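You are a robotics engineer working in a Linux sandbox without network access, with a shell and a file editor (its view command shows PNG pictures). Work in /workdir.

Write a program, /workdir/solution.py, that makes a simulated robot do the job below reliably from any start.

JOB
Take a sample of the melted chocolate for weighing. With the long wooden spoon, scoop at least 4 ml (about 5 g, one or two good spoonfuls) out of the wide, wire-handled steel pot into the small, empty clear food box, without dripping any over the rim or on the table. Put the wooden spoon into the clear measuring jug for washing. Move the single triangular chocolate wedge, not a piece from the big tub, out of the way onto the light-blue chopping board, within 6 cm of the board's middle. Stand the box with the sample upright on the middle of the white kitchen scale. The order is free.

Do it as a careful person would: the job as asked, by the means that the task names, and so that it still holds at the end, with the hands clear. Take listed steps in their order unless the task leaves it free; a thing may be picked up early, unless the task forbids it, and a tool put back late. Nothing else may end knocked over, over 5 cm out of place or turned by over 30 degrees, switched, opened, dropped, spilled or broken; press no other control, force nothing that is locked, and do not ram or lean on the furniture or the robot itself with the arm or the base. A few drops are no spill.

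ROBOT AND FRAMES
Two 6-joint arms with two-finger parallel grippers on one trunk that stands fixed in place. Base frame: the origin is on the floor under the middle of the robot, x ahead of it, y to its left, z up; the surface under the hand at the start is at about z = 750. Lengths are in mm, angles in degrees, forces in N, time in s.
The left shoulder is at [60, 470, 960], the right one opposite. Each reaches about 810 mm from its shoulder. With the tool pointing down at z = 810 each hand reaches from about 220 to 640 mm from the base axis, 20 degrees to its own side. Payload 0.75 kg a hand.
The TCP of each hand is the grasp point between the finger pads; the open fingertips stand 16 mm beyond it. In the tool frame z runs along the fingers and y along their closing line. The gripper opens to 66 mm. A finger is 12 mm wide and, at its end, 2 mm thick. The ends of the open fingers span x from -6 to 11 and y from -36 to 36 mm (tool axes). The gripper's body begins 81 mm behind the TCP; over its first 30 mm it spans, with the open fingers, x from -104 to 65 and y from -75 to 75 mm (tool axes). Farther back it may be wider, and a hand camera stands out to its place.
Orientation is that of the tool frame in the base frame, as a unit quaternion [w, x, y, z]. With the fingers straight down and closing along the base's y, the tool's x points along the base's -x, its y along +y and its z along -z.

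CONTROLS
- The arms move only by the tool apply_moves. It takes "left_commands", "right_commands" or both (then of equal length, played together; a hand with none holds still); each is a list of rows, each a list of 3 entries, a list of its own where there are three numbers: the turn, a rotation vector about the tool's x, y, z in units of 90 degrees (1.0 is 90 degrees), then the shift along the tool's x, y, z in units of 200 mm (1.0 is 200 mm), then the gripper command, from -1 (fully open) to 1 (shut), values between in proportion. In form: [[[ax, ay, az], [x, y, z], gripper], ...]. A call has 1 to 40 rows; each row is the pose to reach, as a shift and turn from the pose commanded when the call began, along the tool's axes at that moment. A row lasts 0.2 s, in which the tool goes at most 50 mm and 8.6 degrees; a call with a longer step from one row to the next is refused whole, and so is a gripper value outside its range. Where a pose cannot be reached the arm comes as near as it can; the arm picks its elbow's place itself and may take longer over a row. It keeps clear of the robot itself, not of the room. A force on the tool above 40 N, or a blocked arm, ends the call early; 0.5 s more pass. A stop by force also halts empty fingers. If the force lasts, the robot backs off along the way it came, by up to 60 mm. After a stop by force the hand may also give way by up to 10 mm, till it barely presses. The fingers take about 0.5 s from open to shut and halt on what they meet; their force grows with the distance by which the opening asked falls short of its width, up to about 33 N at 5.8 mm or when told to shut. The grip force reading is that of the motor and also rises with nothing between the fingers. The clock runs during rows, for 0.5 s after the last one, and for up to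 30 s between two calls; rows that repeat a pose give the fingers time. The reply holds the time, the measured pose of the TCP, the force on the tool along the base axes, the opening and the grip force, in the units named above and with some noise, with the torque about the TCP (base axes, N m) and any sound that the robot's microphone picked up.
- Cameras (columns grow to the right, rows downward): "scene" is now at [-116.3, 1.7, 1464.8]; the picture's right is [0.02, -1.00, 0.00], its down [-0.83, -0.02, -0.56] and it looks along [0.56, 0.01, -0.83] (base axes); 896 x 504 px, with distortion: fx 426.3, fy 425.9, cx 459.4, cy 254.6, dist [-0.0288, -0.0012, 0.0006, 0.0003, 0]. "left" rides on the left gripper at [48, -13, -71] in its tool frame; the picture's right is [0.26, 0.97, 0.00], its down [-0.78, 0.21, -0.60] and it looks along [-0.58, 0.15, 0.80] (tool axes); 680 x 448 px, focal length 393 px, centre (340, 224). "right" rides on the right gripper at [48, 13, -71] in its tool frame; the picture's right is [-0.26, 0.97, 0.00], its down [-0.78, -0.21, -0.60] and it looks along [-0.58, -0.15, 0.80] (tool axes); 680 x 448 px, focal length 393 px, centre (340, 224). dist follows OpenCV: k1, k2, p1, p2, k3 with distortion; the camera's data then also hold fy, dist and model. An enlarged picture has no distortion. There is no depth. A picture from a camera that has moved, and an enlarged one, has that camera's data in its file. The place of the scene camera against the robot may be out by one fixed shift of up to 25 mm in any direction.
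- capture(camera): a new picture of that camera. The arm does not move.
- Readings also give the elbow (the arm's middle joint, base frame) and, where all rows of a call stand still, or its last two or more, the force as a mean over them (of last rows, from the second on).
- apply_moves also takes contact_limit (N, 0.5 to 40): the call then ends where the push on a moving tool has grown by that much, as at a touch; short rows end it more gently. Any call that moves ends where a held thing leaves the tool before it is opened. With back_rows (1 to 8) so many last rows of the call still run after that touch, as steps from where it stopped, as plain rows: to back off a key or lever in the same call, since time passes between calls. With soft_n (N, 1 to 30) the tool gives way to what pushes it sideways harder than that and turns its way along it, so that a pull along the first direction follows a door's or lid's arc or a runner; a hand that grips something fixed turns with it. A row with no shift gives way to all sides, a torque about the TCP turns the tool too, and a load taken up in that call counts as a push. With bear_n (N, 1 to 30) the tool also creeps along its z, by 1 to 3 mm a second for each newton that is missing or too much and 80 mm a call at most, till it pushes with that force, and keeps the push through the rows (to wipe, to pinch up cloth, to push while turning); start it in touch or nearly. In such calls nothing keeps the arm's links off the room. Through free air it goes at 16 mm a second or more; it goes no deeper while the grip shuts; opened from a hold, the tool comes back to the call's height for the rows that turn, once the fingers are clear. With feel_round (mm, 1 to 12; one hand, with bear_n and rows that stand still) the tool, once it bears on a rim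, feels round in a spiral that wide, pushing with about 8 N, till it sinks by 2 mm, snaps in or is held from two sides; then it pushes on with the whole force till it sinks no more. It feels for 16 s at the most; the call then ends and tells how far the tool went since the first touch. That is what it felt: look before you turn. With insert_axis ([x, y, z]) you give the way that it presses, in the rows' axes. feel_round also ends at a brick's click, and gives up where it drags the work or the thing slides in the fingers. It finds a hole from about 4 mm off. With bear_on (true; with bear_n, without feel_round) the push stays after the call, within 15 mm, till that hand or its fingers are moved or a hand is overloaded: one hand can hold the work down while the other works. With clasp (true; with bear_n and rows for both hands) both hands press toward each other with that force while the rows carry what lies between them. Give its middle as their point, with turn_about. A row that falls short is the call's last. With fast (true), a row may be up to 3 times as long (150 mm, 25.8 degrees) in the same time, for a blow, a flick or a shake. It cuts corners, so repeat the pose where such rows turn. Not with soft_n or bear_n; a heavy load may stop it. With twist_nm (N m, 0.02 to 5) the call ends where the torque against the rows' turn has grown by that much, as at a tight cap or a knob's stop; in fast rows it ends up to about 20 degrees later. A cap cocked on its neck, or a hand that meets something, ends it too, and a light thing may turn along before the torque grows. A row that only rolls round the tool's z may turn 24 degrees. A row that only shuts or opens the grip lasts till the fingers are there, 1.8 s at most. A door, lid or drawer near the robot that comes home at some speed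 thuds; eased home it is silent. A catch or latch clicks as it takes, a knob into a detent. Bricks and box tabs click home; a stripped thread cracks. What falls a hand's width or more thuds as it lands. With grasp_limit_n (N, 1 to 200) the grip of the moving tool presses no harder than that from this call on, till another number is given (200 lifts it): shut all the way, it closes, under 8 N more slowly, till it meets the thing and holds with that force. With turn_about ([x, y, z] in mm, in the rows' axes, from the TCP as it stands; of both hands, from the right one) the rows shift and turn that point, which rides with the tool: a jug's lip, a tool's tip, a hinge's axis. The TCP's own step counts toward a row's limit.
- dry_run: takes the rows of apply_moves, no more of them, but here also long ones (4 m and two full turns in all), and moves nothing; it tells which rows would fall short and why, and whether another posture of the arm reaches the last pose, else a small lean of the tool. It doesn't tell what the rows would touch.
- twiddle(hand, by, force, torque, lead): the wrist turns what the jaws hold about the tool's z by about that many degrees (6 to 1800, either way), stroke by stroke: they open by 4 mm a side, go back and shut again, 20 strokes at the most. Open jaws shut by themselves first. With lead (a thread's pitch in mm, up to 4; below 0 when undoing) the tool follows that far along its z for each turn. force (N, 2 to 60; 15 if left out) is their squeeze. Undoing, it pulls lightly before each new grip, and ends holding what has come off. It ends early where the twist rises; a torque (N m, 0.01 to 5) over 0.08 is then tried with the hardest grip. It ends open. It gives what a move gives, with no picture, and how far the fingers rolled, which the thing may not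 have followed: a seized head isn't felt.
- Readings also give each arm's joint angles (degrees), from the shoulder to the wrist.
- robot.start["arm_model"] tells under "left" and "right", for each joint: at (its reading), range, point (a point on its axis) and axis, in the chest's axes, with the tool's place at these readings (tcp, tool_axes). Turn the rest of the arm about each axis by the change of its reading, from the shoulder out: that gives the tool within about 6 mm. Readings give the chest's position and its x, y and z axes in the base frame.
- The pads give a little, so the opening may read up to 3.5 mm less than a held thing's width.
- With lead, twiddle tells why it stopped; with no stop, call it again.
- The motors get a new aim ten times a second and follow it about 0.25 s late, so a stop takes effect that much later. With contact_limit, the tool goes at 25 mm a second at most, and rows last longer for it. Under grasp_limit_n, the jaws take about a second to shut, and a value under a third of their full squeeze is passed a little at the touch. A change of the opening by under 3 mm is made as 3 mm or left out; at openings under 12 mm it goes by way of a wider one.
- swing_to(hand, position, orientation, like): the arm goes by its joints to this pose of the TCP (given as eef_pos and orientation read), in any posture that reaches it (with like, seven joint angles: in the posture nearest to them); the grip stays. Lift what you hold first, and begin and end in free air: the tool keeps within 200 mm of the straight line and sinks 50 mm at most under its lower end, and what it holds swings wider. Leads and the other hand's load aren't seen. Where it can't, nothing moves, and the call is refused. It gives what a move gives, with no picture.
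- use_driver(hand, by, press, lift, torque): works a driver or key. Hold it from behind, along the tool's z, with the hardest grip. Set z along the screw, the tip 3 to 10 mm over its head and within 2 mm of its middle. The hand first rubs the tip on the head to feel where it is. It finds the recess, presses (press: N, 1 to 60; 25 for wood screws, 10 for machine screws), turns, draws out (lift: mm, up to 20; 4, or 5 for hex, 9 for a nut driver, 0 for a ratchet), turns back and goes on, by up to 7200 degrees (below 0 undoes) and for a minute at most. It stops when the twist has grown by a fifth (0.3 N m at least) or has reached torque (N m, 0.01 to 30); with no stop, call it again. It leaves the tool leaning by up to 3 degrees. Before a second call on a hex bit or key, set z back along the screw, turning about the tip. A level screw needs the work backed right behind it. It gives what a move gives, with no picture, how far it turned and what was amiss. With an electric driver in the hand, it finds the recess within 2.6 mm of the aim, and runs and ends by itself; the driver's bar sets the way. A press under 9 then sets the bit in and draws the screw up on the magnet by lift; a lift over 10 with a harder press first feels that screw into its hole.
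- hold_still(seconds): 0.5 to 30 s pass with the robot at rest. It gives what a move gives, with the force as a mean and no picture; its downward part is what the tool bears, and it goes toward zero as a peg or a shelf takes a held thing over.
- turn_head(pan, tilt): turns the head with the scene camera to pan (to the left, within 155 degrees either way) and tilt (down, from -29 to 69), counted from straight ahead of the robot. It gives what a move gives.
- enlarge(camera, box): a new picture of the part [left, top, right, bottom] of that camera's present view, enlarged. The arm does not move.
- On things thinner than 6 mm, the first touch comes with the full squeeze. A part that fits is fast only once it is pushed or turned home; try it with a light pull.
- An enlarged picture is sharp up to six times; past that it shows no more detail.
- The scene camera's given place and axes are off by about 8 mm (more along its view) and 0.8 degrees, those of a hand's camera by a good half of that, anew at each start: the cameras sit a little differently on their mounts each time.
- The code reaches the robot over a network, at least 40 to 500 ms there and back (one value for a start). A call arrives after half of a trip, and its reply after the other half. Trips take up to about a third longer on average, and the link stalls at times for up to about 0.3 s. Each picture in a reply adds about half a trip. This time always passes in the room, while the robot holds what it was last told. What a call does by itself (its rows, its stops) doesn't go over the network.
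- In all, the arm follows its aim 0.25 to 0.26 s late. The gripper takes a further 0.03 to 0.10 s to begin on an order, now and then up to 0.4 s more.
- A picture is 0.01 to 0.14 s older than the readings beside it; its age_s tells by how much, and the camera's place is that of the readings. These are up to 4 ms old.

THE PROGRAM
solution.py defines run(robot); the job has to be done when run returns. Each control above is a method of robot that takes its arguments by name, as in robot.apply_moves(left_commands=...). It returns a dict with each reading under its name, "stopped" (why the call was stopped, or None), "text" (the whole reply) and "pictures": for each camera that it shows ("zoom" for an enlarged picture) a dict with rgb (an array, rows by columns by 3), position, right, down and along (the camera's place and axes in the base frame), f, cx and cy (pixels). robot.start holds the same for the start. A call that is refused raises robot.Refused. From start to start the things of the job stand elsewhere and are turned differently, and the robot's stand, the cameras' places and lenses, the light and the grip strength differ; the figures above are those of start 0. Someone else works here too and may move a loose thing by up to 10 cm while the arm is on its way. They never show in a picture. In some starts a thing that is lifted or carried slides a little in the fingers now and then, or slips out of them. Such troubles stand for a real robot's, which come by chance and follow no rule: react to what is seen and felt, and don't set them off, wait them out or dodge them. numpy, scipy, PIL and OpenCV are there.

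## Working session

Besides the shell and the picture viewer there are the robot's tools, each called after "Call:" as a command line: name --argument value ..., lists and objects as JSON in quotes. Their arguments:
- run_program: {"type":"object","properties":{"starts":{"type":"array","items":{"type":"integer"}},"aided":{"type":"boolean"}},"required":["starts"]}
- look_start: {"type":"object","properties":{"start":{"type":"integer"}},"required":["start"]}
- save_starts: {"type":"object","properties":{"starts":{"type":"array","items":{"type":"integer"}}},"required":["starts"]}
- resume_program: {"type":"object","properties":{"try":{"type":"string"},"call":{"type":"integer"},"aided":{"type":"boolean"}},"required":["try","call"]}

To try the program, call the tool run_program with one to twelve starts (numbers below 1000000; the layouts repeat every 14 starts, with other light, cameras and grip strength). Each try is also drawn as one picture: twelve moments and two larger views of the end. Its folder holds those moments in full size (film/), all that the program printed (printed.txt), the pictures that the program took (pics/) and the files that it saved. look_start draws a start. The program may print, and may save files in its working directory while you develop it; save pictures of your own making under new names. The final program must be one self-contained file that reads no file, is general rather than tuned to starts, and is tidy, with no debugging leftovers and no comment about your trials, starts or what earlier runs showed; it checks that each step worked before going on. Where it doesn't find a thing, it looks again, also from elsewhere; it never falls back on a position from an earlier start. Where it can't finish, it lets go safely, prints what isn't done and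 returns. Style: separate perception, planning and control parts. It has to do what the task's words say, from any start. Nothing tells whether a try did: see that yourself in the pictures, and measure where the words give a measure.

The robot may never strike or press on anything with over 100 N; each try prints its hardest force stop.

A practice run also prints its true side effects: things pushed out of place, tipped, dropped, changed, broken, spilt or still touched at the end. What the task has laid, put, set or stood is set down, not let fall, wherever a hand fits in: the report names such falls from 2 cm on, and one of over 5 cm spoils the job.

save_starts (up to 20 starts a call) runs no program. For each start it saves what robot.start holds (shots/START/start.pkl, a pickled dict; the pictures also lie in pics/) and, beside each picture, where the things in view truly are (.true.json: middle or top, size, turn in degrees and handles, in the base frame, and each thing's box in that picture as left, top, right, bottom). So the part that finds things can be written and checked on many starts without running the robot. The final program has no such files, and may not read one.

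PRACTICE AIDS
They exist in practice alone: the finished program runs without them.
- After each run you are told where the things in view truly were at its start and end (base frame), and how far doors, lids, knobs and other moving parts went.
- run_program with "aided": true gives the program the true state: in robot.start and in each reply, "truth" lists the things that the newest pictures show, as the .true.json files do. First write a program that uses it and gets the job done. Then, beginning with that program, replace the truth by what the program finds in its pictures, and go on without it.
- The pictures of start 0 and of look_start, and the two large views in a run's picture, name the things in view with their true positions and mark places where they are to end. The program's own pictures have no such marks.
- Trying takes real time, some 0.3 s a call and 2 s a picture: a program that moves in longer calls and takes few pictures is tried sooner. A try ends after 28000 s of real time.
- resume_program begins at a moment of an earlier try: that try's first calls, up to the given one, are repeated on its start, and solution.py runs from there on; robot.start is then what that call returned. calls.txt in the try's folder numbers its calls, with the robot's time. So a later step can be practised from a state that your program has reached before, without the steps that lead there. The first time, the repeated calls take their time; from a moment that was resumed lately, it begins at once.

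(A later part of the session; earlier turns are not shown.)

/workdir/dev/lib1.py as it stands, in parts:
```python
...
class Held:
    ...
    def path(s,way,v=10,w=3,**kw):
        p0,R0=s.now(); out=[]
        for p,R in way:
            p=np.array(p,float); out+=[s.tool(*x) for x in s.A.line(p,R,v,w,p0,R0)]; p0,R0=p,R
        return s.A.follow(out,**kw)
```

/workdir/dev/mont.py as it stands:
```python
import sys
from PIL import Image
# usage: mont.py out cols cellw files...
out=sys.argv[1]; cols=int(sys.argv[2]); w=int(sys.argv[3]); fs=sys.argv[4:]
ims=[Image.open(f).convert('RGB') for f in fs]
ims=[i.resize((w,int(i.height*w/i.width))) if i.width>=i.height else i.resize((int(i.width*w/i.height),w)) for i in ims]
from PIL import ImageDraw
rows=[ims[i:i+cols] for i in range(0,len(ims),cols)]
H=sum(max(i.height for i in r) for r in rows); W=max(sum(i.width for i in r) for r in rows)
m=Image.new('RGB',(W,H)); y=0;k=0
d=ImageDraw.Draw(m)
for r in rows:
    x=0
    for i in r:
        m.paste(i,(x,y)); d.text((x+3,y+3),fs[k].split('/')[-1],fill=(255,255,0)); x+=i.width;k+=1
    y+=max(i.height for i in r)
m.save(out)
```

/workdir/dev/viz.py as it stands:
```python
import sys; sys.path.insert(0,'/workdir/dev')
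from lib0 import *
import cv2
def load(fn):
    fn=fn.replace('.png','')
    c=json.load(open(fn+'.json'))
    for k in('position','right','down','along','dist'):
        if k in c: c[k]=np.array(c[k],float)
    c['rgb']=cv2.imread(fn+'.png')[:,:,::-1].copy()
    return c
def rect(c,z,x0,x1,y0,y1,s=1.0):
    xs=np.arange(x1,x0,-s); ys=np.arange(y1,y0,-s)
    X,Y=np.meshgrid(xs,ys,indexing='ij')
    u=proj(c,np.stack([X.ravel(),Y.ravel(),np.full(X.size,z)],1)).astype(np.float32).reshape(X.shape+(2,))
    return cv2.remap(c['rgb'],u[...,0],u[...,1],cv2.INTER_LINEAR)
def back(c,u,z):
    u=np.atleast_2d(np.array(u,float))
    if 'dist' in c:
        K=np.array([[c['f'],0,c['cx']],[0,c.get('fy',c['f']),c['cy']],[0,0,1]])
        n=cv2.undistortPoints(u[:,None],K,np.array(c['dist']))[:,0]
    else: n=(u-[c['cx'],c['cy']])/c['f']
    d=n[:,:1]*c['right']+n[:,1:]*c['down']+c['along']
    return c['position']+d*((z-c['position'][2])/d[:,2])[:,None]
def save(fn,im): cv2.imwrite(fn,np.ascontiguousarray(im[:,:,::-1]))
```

Call:
run_program --starts '[14,15,16,17,18,19,20,21,22,23,24,25]' --aided true

```text
start 14: the program ran to its end; ended at 6 s after 13 calls; force stops 0; side effects: none; picture: runs/012_start14/film.png
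truly, at the start (base frame, mm): wooden spoon middle [370.0, -230.0, 758.0], turned 0.0 degrees; melting pot middle [399.0, -84.0, 784.0], turned -91.0 degrees; food box middle [350.0, 72.0, 780.0], turned 175.0 degrees; measuring jug middle [366.0, -355.0, 822.0], turned 0.0 degrees; chocolate wedge middle [381.0, 243.0, 779.0], turned -90.0 degrees; chopping board top [607.0, 163.0, 758.0], turned -93.0 degrees; kitchen scale pan top [378.0, 250.0, 768.0], turned -90.0 degrees; kitchen scale tare button middle [274.0, 195.0, 769.0], slid to -0.0 (shut 0.0, open 2.0); kitchen scale middle [360.0, 250.0, 759.0], turned -90.0 degrees; chopping board middle [608.0, 175.0, 754.0], turned -93.0 degrees
truly, at the end (base frame, mm): wooden spoon middle [370.0, -230.0, 758.0], turned 0.0 degrees; melting pot middle [399.0, -84.0, 784.0], turned -91.0 degrees; food box middle [350.0, 72.0, 780.0], turned 175.0 degrees; measuring jug middle [366.0, -355.0, 822.0], turned 0.0 degrees; chocolate wedge middle [381.0, 243.0, 779.0], turned -90.0 degrees; chopping board top [607.0, 163.0, 758.0], turned -93.0 degrees; kitchen scale pan top [378.0, 250.0, 768.0], turned -90.0 degrees; kitchen scale middle [360.0, 250.0, 759.0], turned -90.0 degrees; kitchen scale tare button middle [274.0, 195.0, 769.0], slid to -0.0 (shut 0.0, open 2.0); filled mould middle [589.0, 475.0, 753.0], turned 2.0 degrees
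truly, parts that move: kitchen scale tare button slides from 0 (shut) to 2 (open) mm: -0 at the start, -0 to -0 on the way, -0 at the end

start 15: the program ran to its end; ended at 7 s after 13 calls; force stops 0; side effects: none; picture: runs/012_start15/film.png
truly, at the start (base frame, mm): wooden spoon middle [420.0, -180.0, 758.0], turned 0.0 degrees; melting pot middle [529.0, -50.0, 784.0], turned 90.0 degrees; food box middle [461.0, 125.0, 780.0], turned -174.0 degrees; measuring jug middle [475.0, -280.0, 822.0], turned 0.0 degrees; chocolate wedge middle [431.0, 293.0, 779.0], turned -90.0 degrees; chopping board top [657.0, 213.0, 758.0], turned -93.0 degrees; kitchen scale pan top [428.0, 300.0, 768.0], turned -90.0 degrees; kitchen scale tare button middle [324.0, 245.0, 769.0], slid to -0.0 (shut 0.0, open 2.0); kitchen scale middle [410.0, 300.0, 759.0], turned -90.0 degrees
truly, at the end (base frame, mm): wooden spoon middle [420.0, -180.0, 758.0], turned 0.0 degrees; melting pot middle [529.0, -50.0, 784.0], turned 90.0 degrees; food box middle [461.0, 125.0, 780.0], turned -174.0 degrees; measuring jug middle [475.0, -280.0, 822.0], turned 0.0 degrees; chocolate wedge middle [431.0, 293.0, 779.0], turned -90.0 degrees; chopping board top [657.0, 213.0, 758.0], turned -93.0 degrees; kitchen scale pan top [428.0, 300.0, 768.0], turned -90.0 degrees; kitchen scale middle [410.0, 300.0, 759.0], turned -90.0 degrees; kitchen scale tare button middle [324.0, 245.0, 769.0], slid to -0.0 (shut 0.0, open 2.0)
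truly, parts that move: kitchen scale tare button slides from 0 (shut) to 2 (open) mm: -0 at the start, -0 to -0 on the way, -0 at the end

start 16: the program ran to its end; ended at 9 s after 13 calls; force stops 0; side effects: none; picture: runs/012_start16/film.png
truly, at the start (base frame, mm): wooden spoon middle [370.0, -180.0, 758.0], turned 0.0 degrees; melting pot middle [479.0, -50.0, 784.0], turned 90.0 degrees; food box middle [306.0, 94.0, 780.0], turned 2.0 degrees; measuring jug middle [425.0, -280.0, 822.0], turned 0.0 degrees; chocolate wedge middle [381.0, 293.0, 779.0], turned -90.0 degrees; chopping board top [607.0, 213.0, 758.0], turned -93.0 degrees; kitchen scale pan top [378.0, 300.0, 768.0], turned -90.0 degrees; kitchen scale tare button middle [274.0, 245.0, 769.0], slid to -0.0 (shut 0.0, open 2.0); kitchen scale middle [360.0, 300.0, 759.0], turned -90.0 degrees
truly, at the end (base frame, mm): wooden spoon middle [370.0, -180.0, 758.0], turned 0.0 degrees; melting pot middle [479.0, -50.0, 784.0], turned 90.0 degrees; food box middle [306.0, 94.0, 780.0], turned 2.0 degrees; measuring jug middle [425.0, -280.0, 822.0], turned 0.0 degrees; chocolate wedge middle [381.0, 293.0, 779.0], turned -90.0 degrees; chopping board top [607.0, 213.0, 758.0], turned -93.0 degrees; kitchen scale pan top [378.0, 300.0, 768.0], turned -90.0 degrees; kitchen scale middle [360.0, 300.0, 759.0], turned -90.0 degrees; kitchen scale tare button middle [274.0, 245.0, 769.0], slid to -0.0 (shut 0.0, open 2.0); filled mould middle [589.0, 525.0, 753.0], turned 2.0 degrees
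truly, parts that move: kitchen scale tare button slides from 0 (shut) to 2 (open) mm: -0 at the start, -0 to -0 on the way, -0 at the end

start 17: the program ran to its end; ended at 11 s after 13 calls; force stops 0; side effects: none; picture: runs/012_start17/film.png
truly, at the start (base frame, mm): wooden spoon middle [370.0, -230.0, 758.0], turned 0.0 degrees; melting pot middle [432.0, -100.0, 784.0], turned -86.0 degrees; food box middle [335.0, 86.0, 780.0], turned -173.0 degrees; measuring jug middle [455.0, -349.0, 822.0], turned 0.0 degrees; chocolate wedge middle [381.0, 243.0, 779.0], turned -90.0 degrees; chopping board top [607.0, 163.0, 758.0], turned -93.0 degrees; kitchen scale pan top [378.0, 250.0, 768.0], turned -90.0 degrees; kitchen scale tare button middle [274.0, 195.0, 769.0], slid to -0.0 (shut 0.0, open 2.0); kitchen scale middle [360.0, 250.0, 759.0], turned -90.0 degrees
truly, at the end (base frame, mm): wooden spoon middle [370.0, -230.0, 758.0], turned 0.0 degrees; melting pot middle [432.0, -100.0, 784.0], turned -86.0 degrees; food box middle [335.0, 86.0, 780.0], turned -173.0 degrees; measuring jug middle [455.0, -349.0, 822.0], turned 0.0 degrees; chocolate wedge middle [381.0, 243.0, 779.0], turned -90.0 degrees; chopping board top [607.0, 163.0, 758.0], turned -93.0 degrees; kitchen scale pan top [378.0, 250.0, 768.0], turned -90.0 degrees; kitchen scale middle [360.0, 250.0, 759.0], turned -90.0 degrees; kitchen scale tare button middle [274.0, 195.0, 769.0], slid to -0.0 (shut 0.0, open 2.0); filled mould middle [589.0, 475.0, 753.0], turned 2.0 degrees
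truly, parts that move: kitchen scale tare button slides from 0 (shut) to 2 (open) mm: -0 at the start, -0 to -0 on the way, -0 at the end

start 18: the program ran to its end; ended at 6 s after 13 calls; force stops 0; side effects: none; picture: runs/012_start18/film.png
truly, at the start (base frame, mm): wooden spoon middle [370.0, -180.0, 758.0], turned 0.0 degrees; melting pot middle [479.0, -50.0, 784.0], turned 90.0 degrees; food box middle [330.0, 105.0, 780.0], turned 165.0 degrees; measuring jug middle [425.0, -280.0, 822.0], turned 0.0 degrees; chocolate wedge middle [381.0, 293.0, 779.0], turned -90.0 degrees; chopping board top [607.0, 213.0, 758.0], turned -93.0 degrees; kitchen scale pan top [378.0, 300.0, 768.0], turned -90.0 degrees; kitchen scale middle [360.0, 300.0, 759.0], turned -90.0 degrees; kitchen scale tare button middle [274.0, 245.0, 769.0], slid to -0.0 (shut 0.0, open 2.0); chopping board middle [608.0, 225.0, 754.0], turned -93.0 degrees; gas knob middle [669.0, 193.0, 798.0], turned to 0.0 degrees (shut 0.0, open 170.0); cartridge lever middle [669.0, 137.0, 784.0], slid to 34.0 (shut 0.0, open 34.0)
truly, at the end (base frame, mm): wooden spoon middle [370.0, -180.0, 758.0], turned 0.0 degrees; melting pot middle [479.0, -50.0, 784.0], turned 90.0 degrees; food box middle [330.0, 105.0, 780.0], turned 165.0 degrees; measuring jug middle [425.0, -280.0, 822.0], turned 0.0 degrees; chocolate wedge middle [381.0, 293.0, 779.0], turned -90.0 degrees; chopping board top [607.0, 213.0, 758.0], turned -93.0 degrees; kitchen scale pan top [378.0, 300.0, 768.0], turned -90.0 degrees; kitchen scale middle [360.0, 300.0, 759.0], turned -90.0 degrees; kitchen scale tare button middle [274.0, 245.0, 769.0], slid to -0.0 (shut 0.0, open 2.0);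 filled mould middle [589.0, 525.0, 753.0], turned 2.0 degrees
truly, parts that move: kitchen scale tare button slides from 0 (shut) to 2 (open) mm: -0 at the start, -0 to -0 on the way, -0 at the end; gas knob turns from 0 (shut) to 170 (open) degrees: 0 at the start, 0 to 0 on the way, 0 at the end; cartridge lever slides from 0 (shut) to 34 (open) mm: 34 at the start, 34 to 34 on the way, 34 at the end

start 19: the program ran to its end; ended at 12 s after 13 calls; force stops 0; side effects: none; picture: runs/012_start19/film.png
truly, at the start (base frame, mm): wooden spoon middle [431.0, -148.0, 758.0], turned 0.0 degrees; melting pot middle [435.0, -27.0, 784.0], turned -96.0 degrees; food box middle [380.0, 120.0, 780.0], turned 0.0 degrees; measuring jug middle [416.0, -288.0, 822.0], turned -177.0 degrees; chocolate wedge middle [381.0, 293.0, 779.0], turned -90.0 degrees; chopping board top [607.0, 213.0, 758.0], turned -93.0 degrees; kitchen scale pan top [378.0, 300.0, 768.0], turned -90.0 degrees; kitchen scale tare button middle [274.0, 245.0, 769.0], slid to -0.0 (shut 0.0, open 2.0); kitchen scale middle [360.0, 300.0, 759.0], turned -90.0 degrees
truly, at the end (base frame, mm): wooden spoon middle [431.0, -148.0, 758.0], turned 0.0 degrees; melting pot middle [435.0, -27.0, 784.0], turned -96.0 degrees; food box middle [380.0, 120.0, 780.0], turned 0.0 degrees; measuring jug middle [416.0, -288.0, 822.0], turned -177.0 degrees; chocolate wedge middle [381.0, 293.0, 779.0], turned -90.0 degrees; chopping board top [607.0, 213.0, 758.0], turned -93.0 degrees; kitchen scale pan top [378.0, 300.0, 768.0], turned -90.0 degrees; kitchen scale middle [360.0, 300.0, 759.0], turned -90.0 degrees; kitchen scale tare button middle [274.0, 245.0,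 769.0], slid to -0.0 (shut 0.0, open 2.0); filled mould middle [589.0, 525.0, 753.0], turned 2.0 degrees
truly, parts that move: kitchen scale tare button slides from 0 (shut) to 2 (open) mm: -0 at the start, -0 to -0 on the way, -0 at the end

start 20: the program ran to its end; ended at 14 s after 13 calls; force stops 0; side effects: none; picture: runs/012_start20/film.png
truly, at the start (base frame, mm): wooden spoon middle [258.0, -163.0, 758.0], turned -98.0 degrees; melting pot middle [479.0, -50.0, 784.0], turned 90.0 degrees; food box middle [390.0, 107.0, 780.0], turned 176.0 degrees; measuring jug middle [425.0, -280.0, 822.0], turned 0.0 degrees; chocolate wedge middle [381.0, 293.0, 779.0], turned -90.0 degrees; chopping board top [607.0, 213.0, 758.0], turned -93.0 degrees; kitchen scale pan top [378.0, 300.0, 768.0], turned -90.0 degrees; kitchen scale tare button middle [274.0, 245.0, 769.0], slid to -0.0 (shut 0.0, open 2.0); kitchen scale middle [360.0, 300.0, 759.0], turned -90.0 degrees
truly, at the end (base frame, mm): wooden spoon middle [258.0, -163.0, 758.0], turned -98.0 degrees; melting pot middle [479.0, -50.0, 784.0], turned 90.0 degrees; food box middle [390.0, 107.0, 780.0], turned 176.0 degrees; measuring jug middle [425.0, -280.0, 822.0], turned 0.0 degrees; chocolate wedge middle [381.0, 293.0, 779.0], turned -90.0 degrees; chopping board top [607.0, 213.0, 758.0], turned -93.0 degrees; kitchen scale pan top [378.0, 300.0, 768.0], turned -90.0 degrees; kitchen scale middle [360.0, 300.0, 759.0], turned -90.0 degrees; kitchen scale tare button middle [274.0, 245.0, 769.0], slid to -0.0 (shut 0.0, open 2.0); filled mould middle [589.0, 525.0, 753.0], turned 2.0 degrees
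truly, parts that move: kitchen scale tare button slides from 0 (shut) to 2 (open) mm: -0 at the start, -0 to -0 on the way, -0 at the end

start 21: the program ran to its end; ended at 6 s after 13 calls; force stops 0; side effects: none; picture: runs/012_start21/film.png
truly, at the start (base frame, mm): wooden spoon middle [292.0, -181.0, 758.0], turned -88.0 degrees; melting pot middle [479.0, -50.0, 784.0], turned 90.0 degrees; food box middle [384.0, 112.0, 780.0], turned 165.0 degrees; measuring jug middle [425.0, -280.0, 822.0], turned 0.0 degrees; chocolate wedge middle [381.0, 293.0, 779.0], turned -90.0 degrees; chopping board top [607.0, 213.0, 758.0], turned -93.0 degrees; kitchen scale pan top [378.0, 300.0, 768.0], turned -90.0 degrees; kitchen scale tare button middle [274.0, 245.0, 769.0], slid to -0.0 (shut 0.0, open 2.0); kitchen scale middle [360.0, 300.0, 759.0], turned -90.0 degrees
truly, at the end (base frame, mm): wooden spoon middle [292.0, -181.0, 758.0], turned -88.0 degrees; melting pot middle [479.0, -50.0, 784.0], turned 90.0 degrees; food box middle [384.0, 112.0, 780.0], turned 165.0 degrees; measuring jug middle [425.0, -280.0, 822.0], turned 0.0 degrees; chocolate wedge middle [381.0, 293.0, 779.0], turned -90.0 degrees; chopping board top [607.0, 213.0, 758.0], turned -93.0 degrees; kitchen scale pan top [378.0, 300.0, 768.0], turned -90.0 degrees; kitchen scale middle [360.0, 300.0, 759.0], turned -90.0 degrees; kitchen scale tare button middle [274.0, 245.0, 769.0], slid to -0.0 (shut 0.0, open 2.0); filled mould middle [589.0, 525.0, 753.0], turned 2.0 degrees
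truly, parts that move: kitchen scale tare button slides from 0 (shut) to 2 (open) mm: -0 at the start, -0 to -0 on the way, -0 at the end

start 22: the program ran to its end; ended at 6 s after 13 calls; force stops 0; side effects: none; picture: runs/012_start22/film.png
truly, at the start (base frame, mm): wooden spoon middle [420.0, -180.0, 758.0], turned 0.0 degrees; melting pot middle [529.0, -50.0, 784.0], turned 90.0 degrees; food box middle [397.0, 98.0, 780.0], turned 3.0 degrees; measuring jug middle [415.0, -290.0, 822.0], turned 172.0 degrees; chocolate wedge middle [431.0, 293.0, 779.0], turned -90.0 degrees; chopping board top [657.0, 213.0, 758.0], turned -93.0 degrees; kitchen scale pan top [428.0, 300.0, 768.0], turned -90.0 degrees; kitchen scale tare button middle [324.0, 245.0, 769.0], slid to -0.0 (shut 0.0, open 2.0); kitchen scale middle [410.0, 300.0, 759.0], turned -90.0 degrees
truly, at the end (base frame, mm): wooden spoon middle [420.0, -180.0, 758.0], turned 0.0 degrees; melting pot middle [529.0, -50.0, 784.0], turned 90.0 degrees; food box middle [397.0, 98.0, 780.0], turned 3.0 degrees; measuring jug middle [415.0, -290.0, 822.0], turned 172.0 degrees; chocolate wedge middle [431.0, 293.0, 779.0], turned -90.0 degrees; chopping board top [657.0, 213.0, 758.0], turned -93.0 degrees; kitchen scale pan top [428.0, 300.0, 768.0], turned -90.0 degrees; kitchen scale middle [410.0, 300.0, 759.0], turned -90.0 degrees; kitchen scale tare button middle [324.0, 245.0, 769.0], slid to -0.0 (shut 0.0, open 2.0)
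truly, parts that move: kitchen scale tare button slides from 0 (shut) to 2 (open) mm: -0 at the start, -0 to -0 on the way, -0 at the end

start 23: the program ran to its end; ended at 7 s after 13 calls; force stops 0; side effects: none; picture: runs/012_start23/film.png
truly, at the start (base frame, mm): wooden spoon middle [420.0, -180.0, 758.0], turned 0.0 degrees; melting pot middle [469.0, -63.0, 784.0], turned -90.0 degrees; food box middle [335.0, 82.0, 780.0], turned 2.0 degrees; measuring jug middle [475.0, -280.0, 822.0], turned 0.0 degrees; chocolate wedge middle [431.0, 293.0, 779.0], turned -90.0 degrees; chopping board top [657.0, 213.0, 758.0], turned -93.0 degrees; kitchen scale pan top [428.0, 300.0, 768.0], turned -90.0 degrees; kitchen scale tare button middle [324.0, 245.0, 769.0], slid to -0.0 (shut 0.0, open 2.0); kitchen scale middle [410.0, 300.0, 759.0], turned -90.0 degrees
truly, at the end (base frame, mm): wooden spoon middle [420.0, -180.0, 758.0], turned 0.0 degrees; melting pot middle [469.0, -63.0, 784.0], turned -90.0 degrees; food box middle [335.0, 82.0, 780.0], turned 2.0 degrees; measuring jug middle [475.0, -280.0, 822.0], turned 0.0 degrees; chocolate wedge middle [431.0, 293.0, 779.0], turned -90.0 degrees; chopping board top [657.0, 213.0, 758.0], turned -93.0 degrees; kitchen scale pan top [428.0, 300.0, 768.0], turned -90.0 degrees; kitchen scale middle [410.0, 300.0, 759.0], turned -90.0 degrees; kitchen scale tare button middle [324.0, 245.0, 769.0], slid to -0.0 (shut 0.0, open 2.0)
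truly, parts that move: kitchen scale tare button slides from 0 (shut) to 2 (open) mm: -0 at the start, -0 to -0 on the way, -0 at the end

start 24: the program ran to its end; ended at 12 s after 13 calls; force stops 0; side effects: none; picture: runs/012_start24/film.png
truly, at the start (base frame, mm): wooden spoon middle [370.0, -180.0, 758.0], turned 0.0 degrees; melting pot middle [473.0, -38.0, 785.0], turned -102.0 degrees; food box middle [324.0, 119.0, 780.0], turned 175.0 degrees; measuring jug middle [457.0, -293.0, 822.0], turned -5.0 degrees; chocolate wedge middle [381.0, 293.0, 779.0], turned -90.0 degrees; chopping board top [607.0, 213.0, 758.0], turned -93.0 degrees; kitchen scale pan top [378.0, 300.0, 768.0], turned -90.0 degrees; kitchen scale tare button middle [274.0, 245.0, 769.0], slid to -0.0 (shut 0.0, open 2.0); kitchen scale middle [360.0, 300.0, 759.0], turned -90.0 degrees; chopping board middle [608.0, 225.0, 754.0], turned -93.0 degrees
truly, at the end (base frame, mm): wooden spoon middle [370.0, -180.0, 758.0], turned 0.0 degrees; melting pot middle [473.0, -38.0, 785.0], turned -102.0 degrees; food box middle [324.0, 119.0, 780.0], turned 175.0 degrees; measuring jug middle [457.0, -293.0, 822.0], turned -5.0 degrees; chocolate wedge middle [381.0, 293.0, 779.0], turned -90.0 degrees; chopping board top [607.0, 213.0, 758.0], turned -93.0 degrees; kitchen scale pan top [378.0, 300.0, 768.0], turned -90.0 degrees; kitchen scale middle [360.0, 300.0, 759.0], turned -90.0 degrees; kitchen scale tare button middle [274.0, 245.0, 769.0], slid to -0.0 (shut 0.0, open 2.0); filled mould middle [589.0, 525.0, 753.0], turned 2.0 degrees
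truly, parts that move: kitchen scale tare button slides from 0 (shut) to 2 (open) mm: -0 at the start, -0 to -0 on the way, -0 at the end

start 25: the program ran to its end; ended at 6 s after 13 calls; force stops 0; side effects: none; picture: runs/012_start25/film.png
truly, at the start (base frame, mm): wooden spoon middle [370.0, -180.0, 758.0], turned 0.0 degrees; melting pot middle [386.0, -25.0, 784.0], turned -85.0 degrees; food box middle [361.0, 132.0, 780.0], turned -14.0 degrees; measuring jug middle [349.0, -295.0, 822.0], turned 9.0 degrees; chocolate wedge middle [381.0, 293.0, 779.0], turned -90.0 degrees; chopping board top [607.0, 213.0, 758.0], turned -93.0 degrees; kitchen scale pan top [378.0, 300.0, 768.0], turned -90.0 degrees; kitchen scale tare button middle [274.0, 245.0, 769.0], slid to -0.0 (shut 0.0, open 2.0); kitchen scale middle [360.0, 300.0, 759.0], turned -90.0 degrees; chopping board middle [608.0, 225.0, 754.0], turned -93.0 degrees
truly, at the end (base frame, mm): wooden spoon middle [370.0, -180.0, 758.0], turned 0.0 degrees; melting pot middle [386.0, -25.0, 784.0], turned -85.0 degrees; food box middle [361.0, 132.0, 780.0], turned -14.0 degrees; measuring jug middle [349.0, -295.0, 822.0], turned 9.0 degrees; chocolate wedge middle [381.0, 293.0, 779.0], turned -90.0 degrees; chopping board top [607.0, 213.0, 758.0], turned -93.0 degrees; kitchen scale pan top [378.0, 300.0, 768.0], turned -90.0 degrees; kitchen scale middle [360.0, 300.0, 759.0], turned -90.0 degrees; kitchen scale tare button middle [274.0, 245.0, 769.0], slid to -0.0 (shut 0.0, open 2.0); filled mould middle [589.0, 525.0, 753.0], turned 2.0 degrees
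truly, parts that move: kitchen scale tare button slides from 0 (shut) to 2 (open) mm: -0 at the start, -0 to -0 on the way, -0 at the end
```

```bash
cd /workdir; python3 dev/mont.py /tmp/m.png 3 640 $(for s in 14 15 16 18 19 20 22 24 25; do ls runs/012_start$s/pics/*zoom.png | sed -n 2p; done); ls runs/012_start14/pics | head -30
```

```text
000_left.json
000_left.png
000_right.json
000_right.png
000_scene.json
000_scene.png
005_scene.json
005_scene.png
006_zoom.json
006_zoom.png
007_zoom.json
007_zoom.png
008_zoom.json
008_zoom.png
009_zoom.json
009_zoom.png
010_zoom.json
010_zoom.png
011_zoom.json
011_zoom.png
012_zoom.json
012_zoom.png
013_zoom.json
013_zoom.png
014_zoom.json
014_zoom.png
```

View /tmp/m.png

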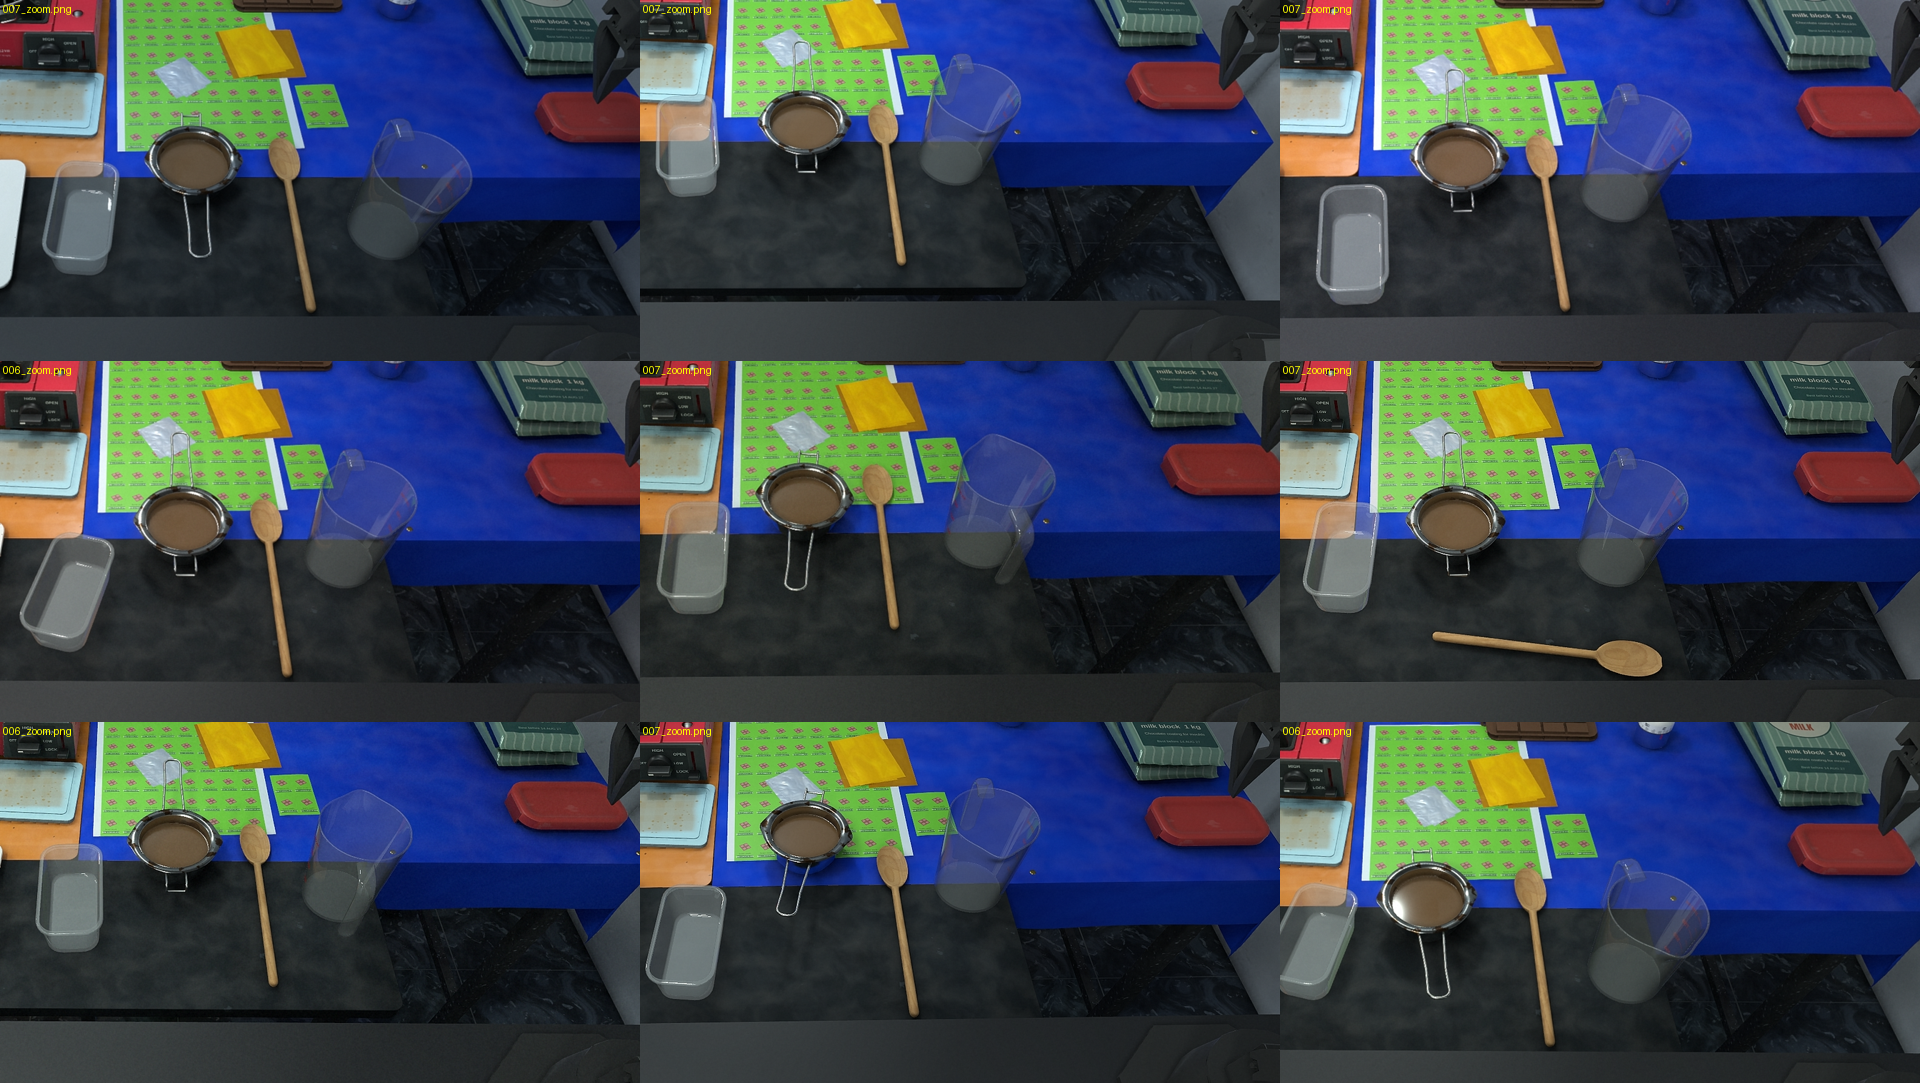

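```bash
cd /workdir; python3 - <<'E'
import sys; sys.path.insert(0,'dev')
from viz import *
rows=[]
for ss in((14,15),(19,25)):
    row=[]
    for s in ss:
        D=pickle.load(open(f'runs/012_start{s}/survey.pkl','rb'))
        row+=[cv2.resize(D['L']['rgb'],(640,361),interpolation=cv2.INTER_AREA),cv2.resize(D['chocolate wedge']['rgb'][:,224:672],(320,361),interpolation=cv2.INTER_AREA)]
    rows.append(np.hstack(row))
save('/tmp/m.png',np.vstack(rows))
print(D['scene'].keys(), D['L'].keys(), D['L']['f'], D['chocolate wedge']['f'])
E
```

```text
dict_keys(['position', 'right', 'down', 'along', 'f', 'cx', 'cy', 'fy', 'dist', 'model', 'age_s', 'rgb']) dict_keys(['position', 'right', 'down', 'along', 'f', 'cx', 'cy', 'age_s', 'rgb']) 916.9 3218.6
```

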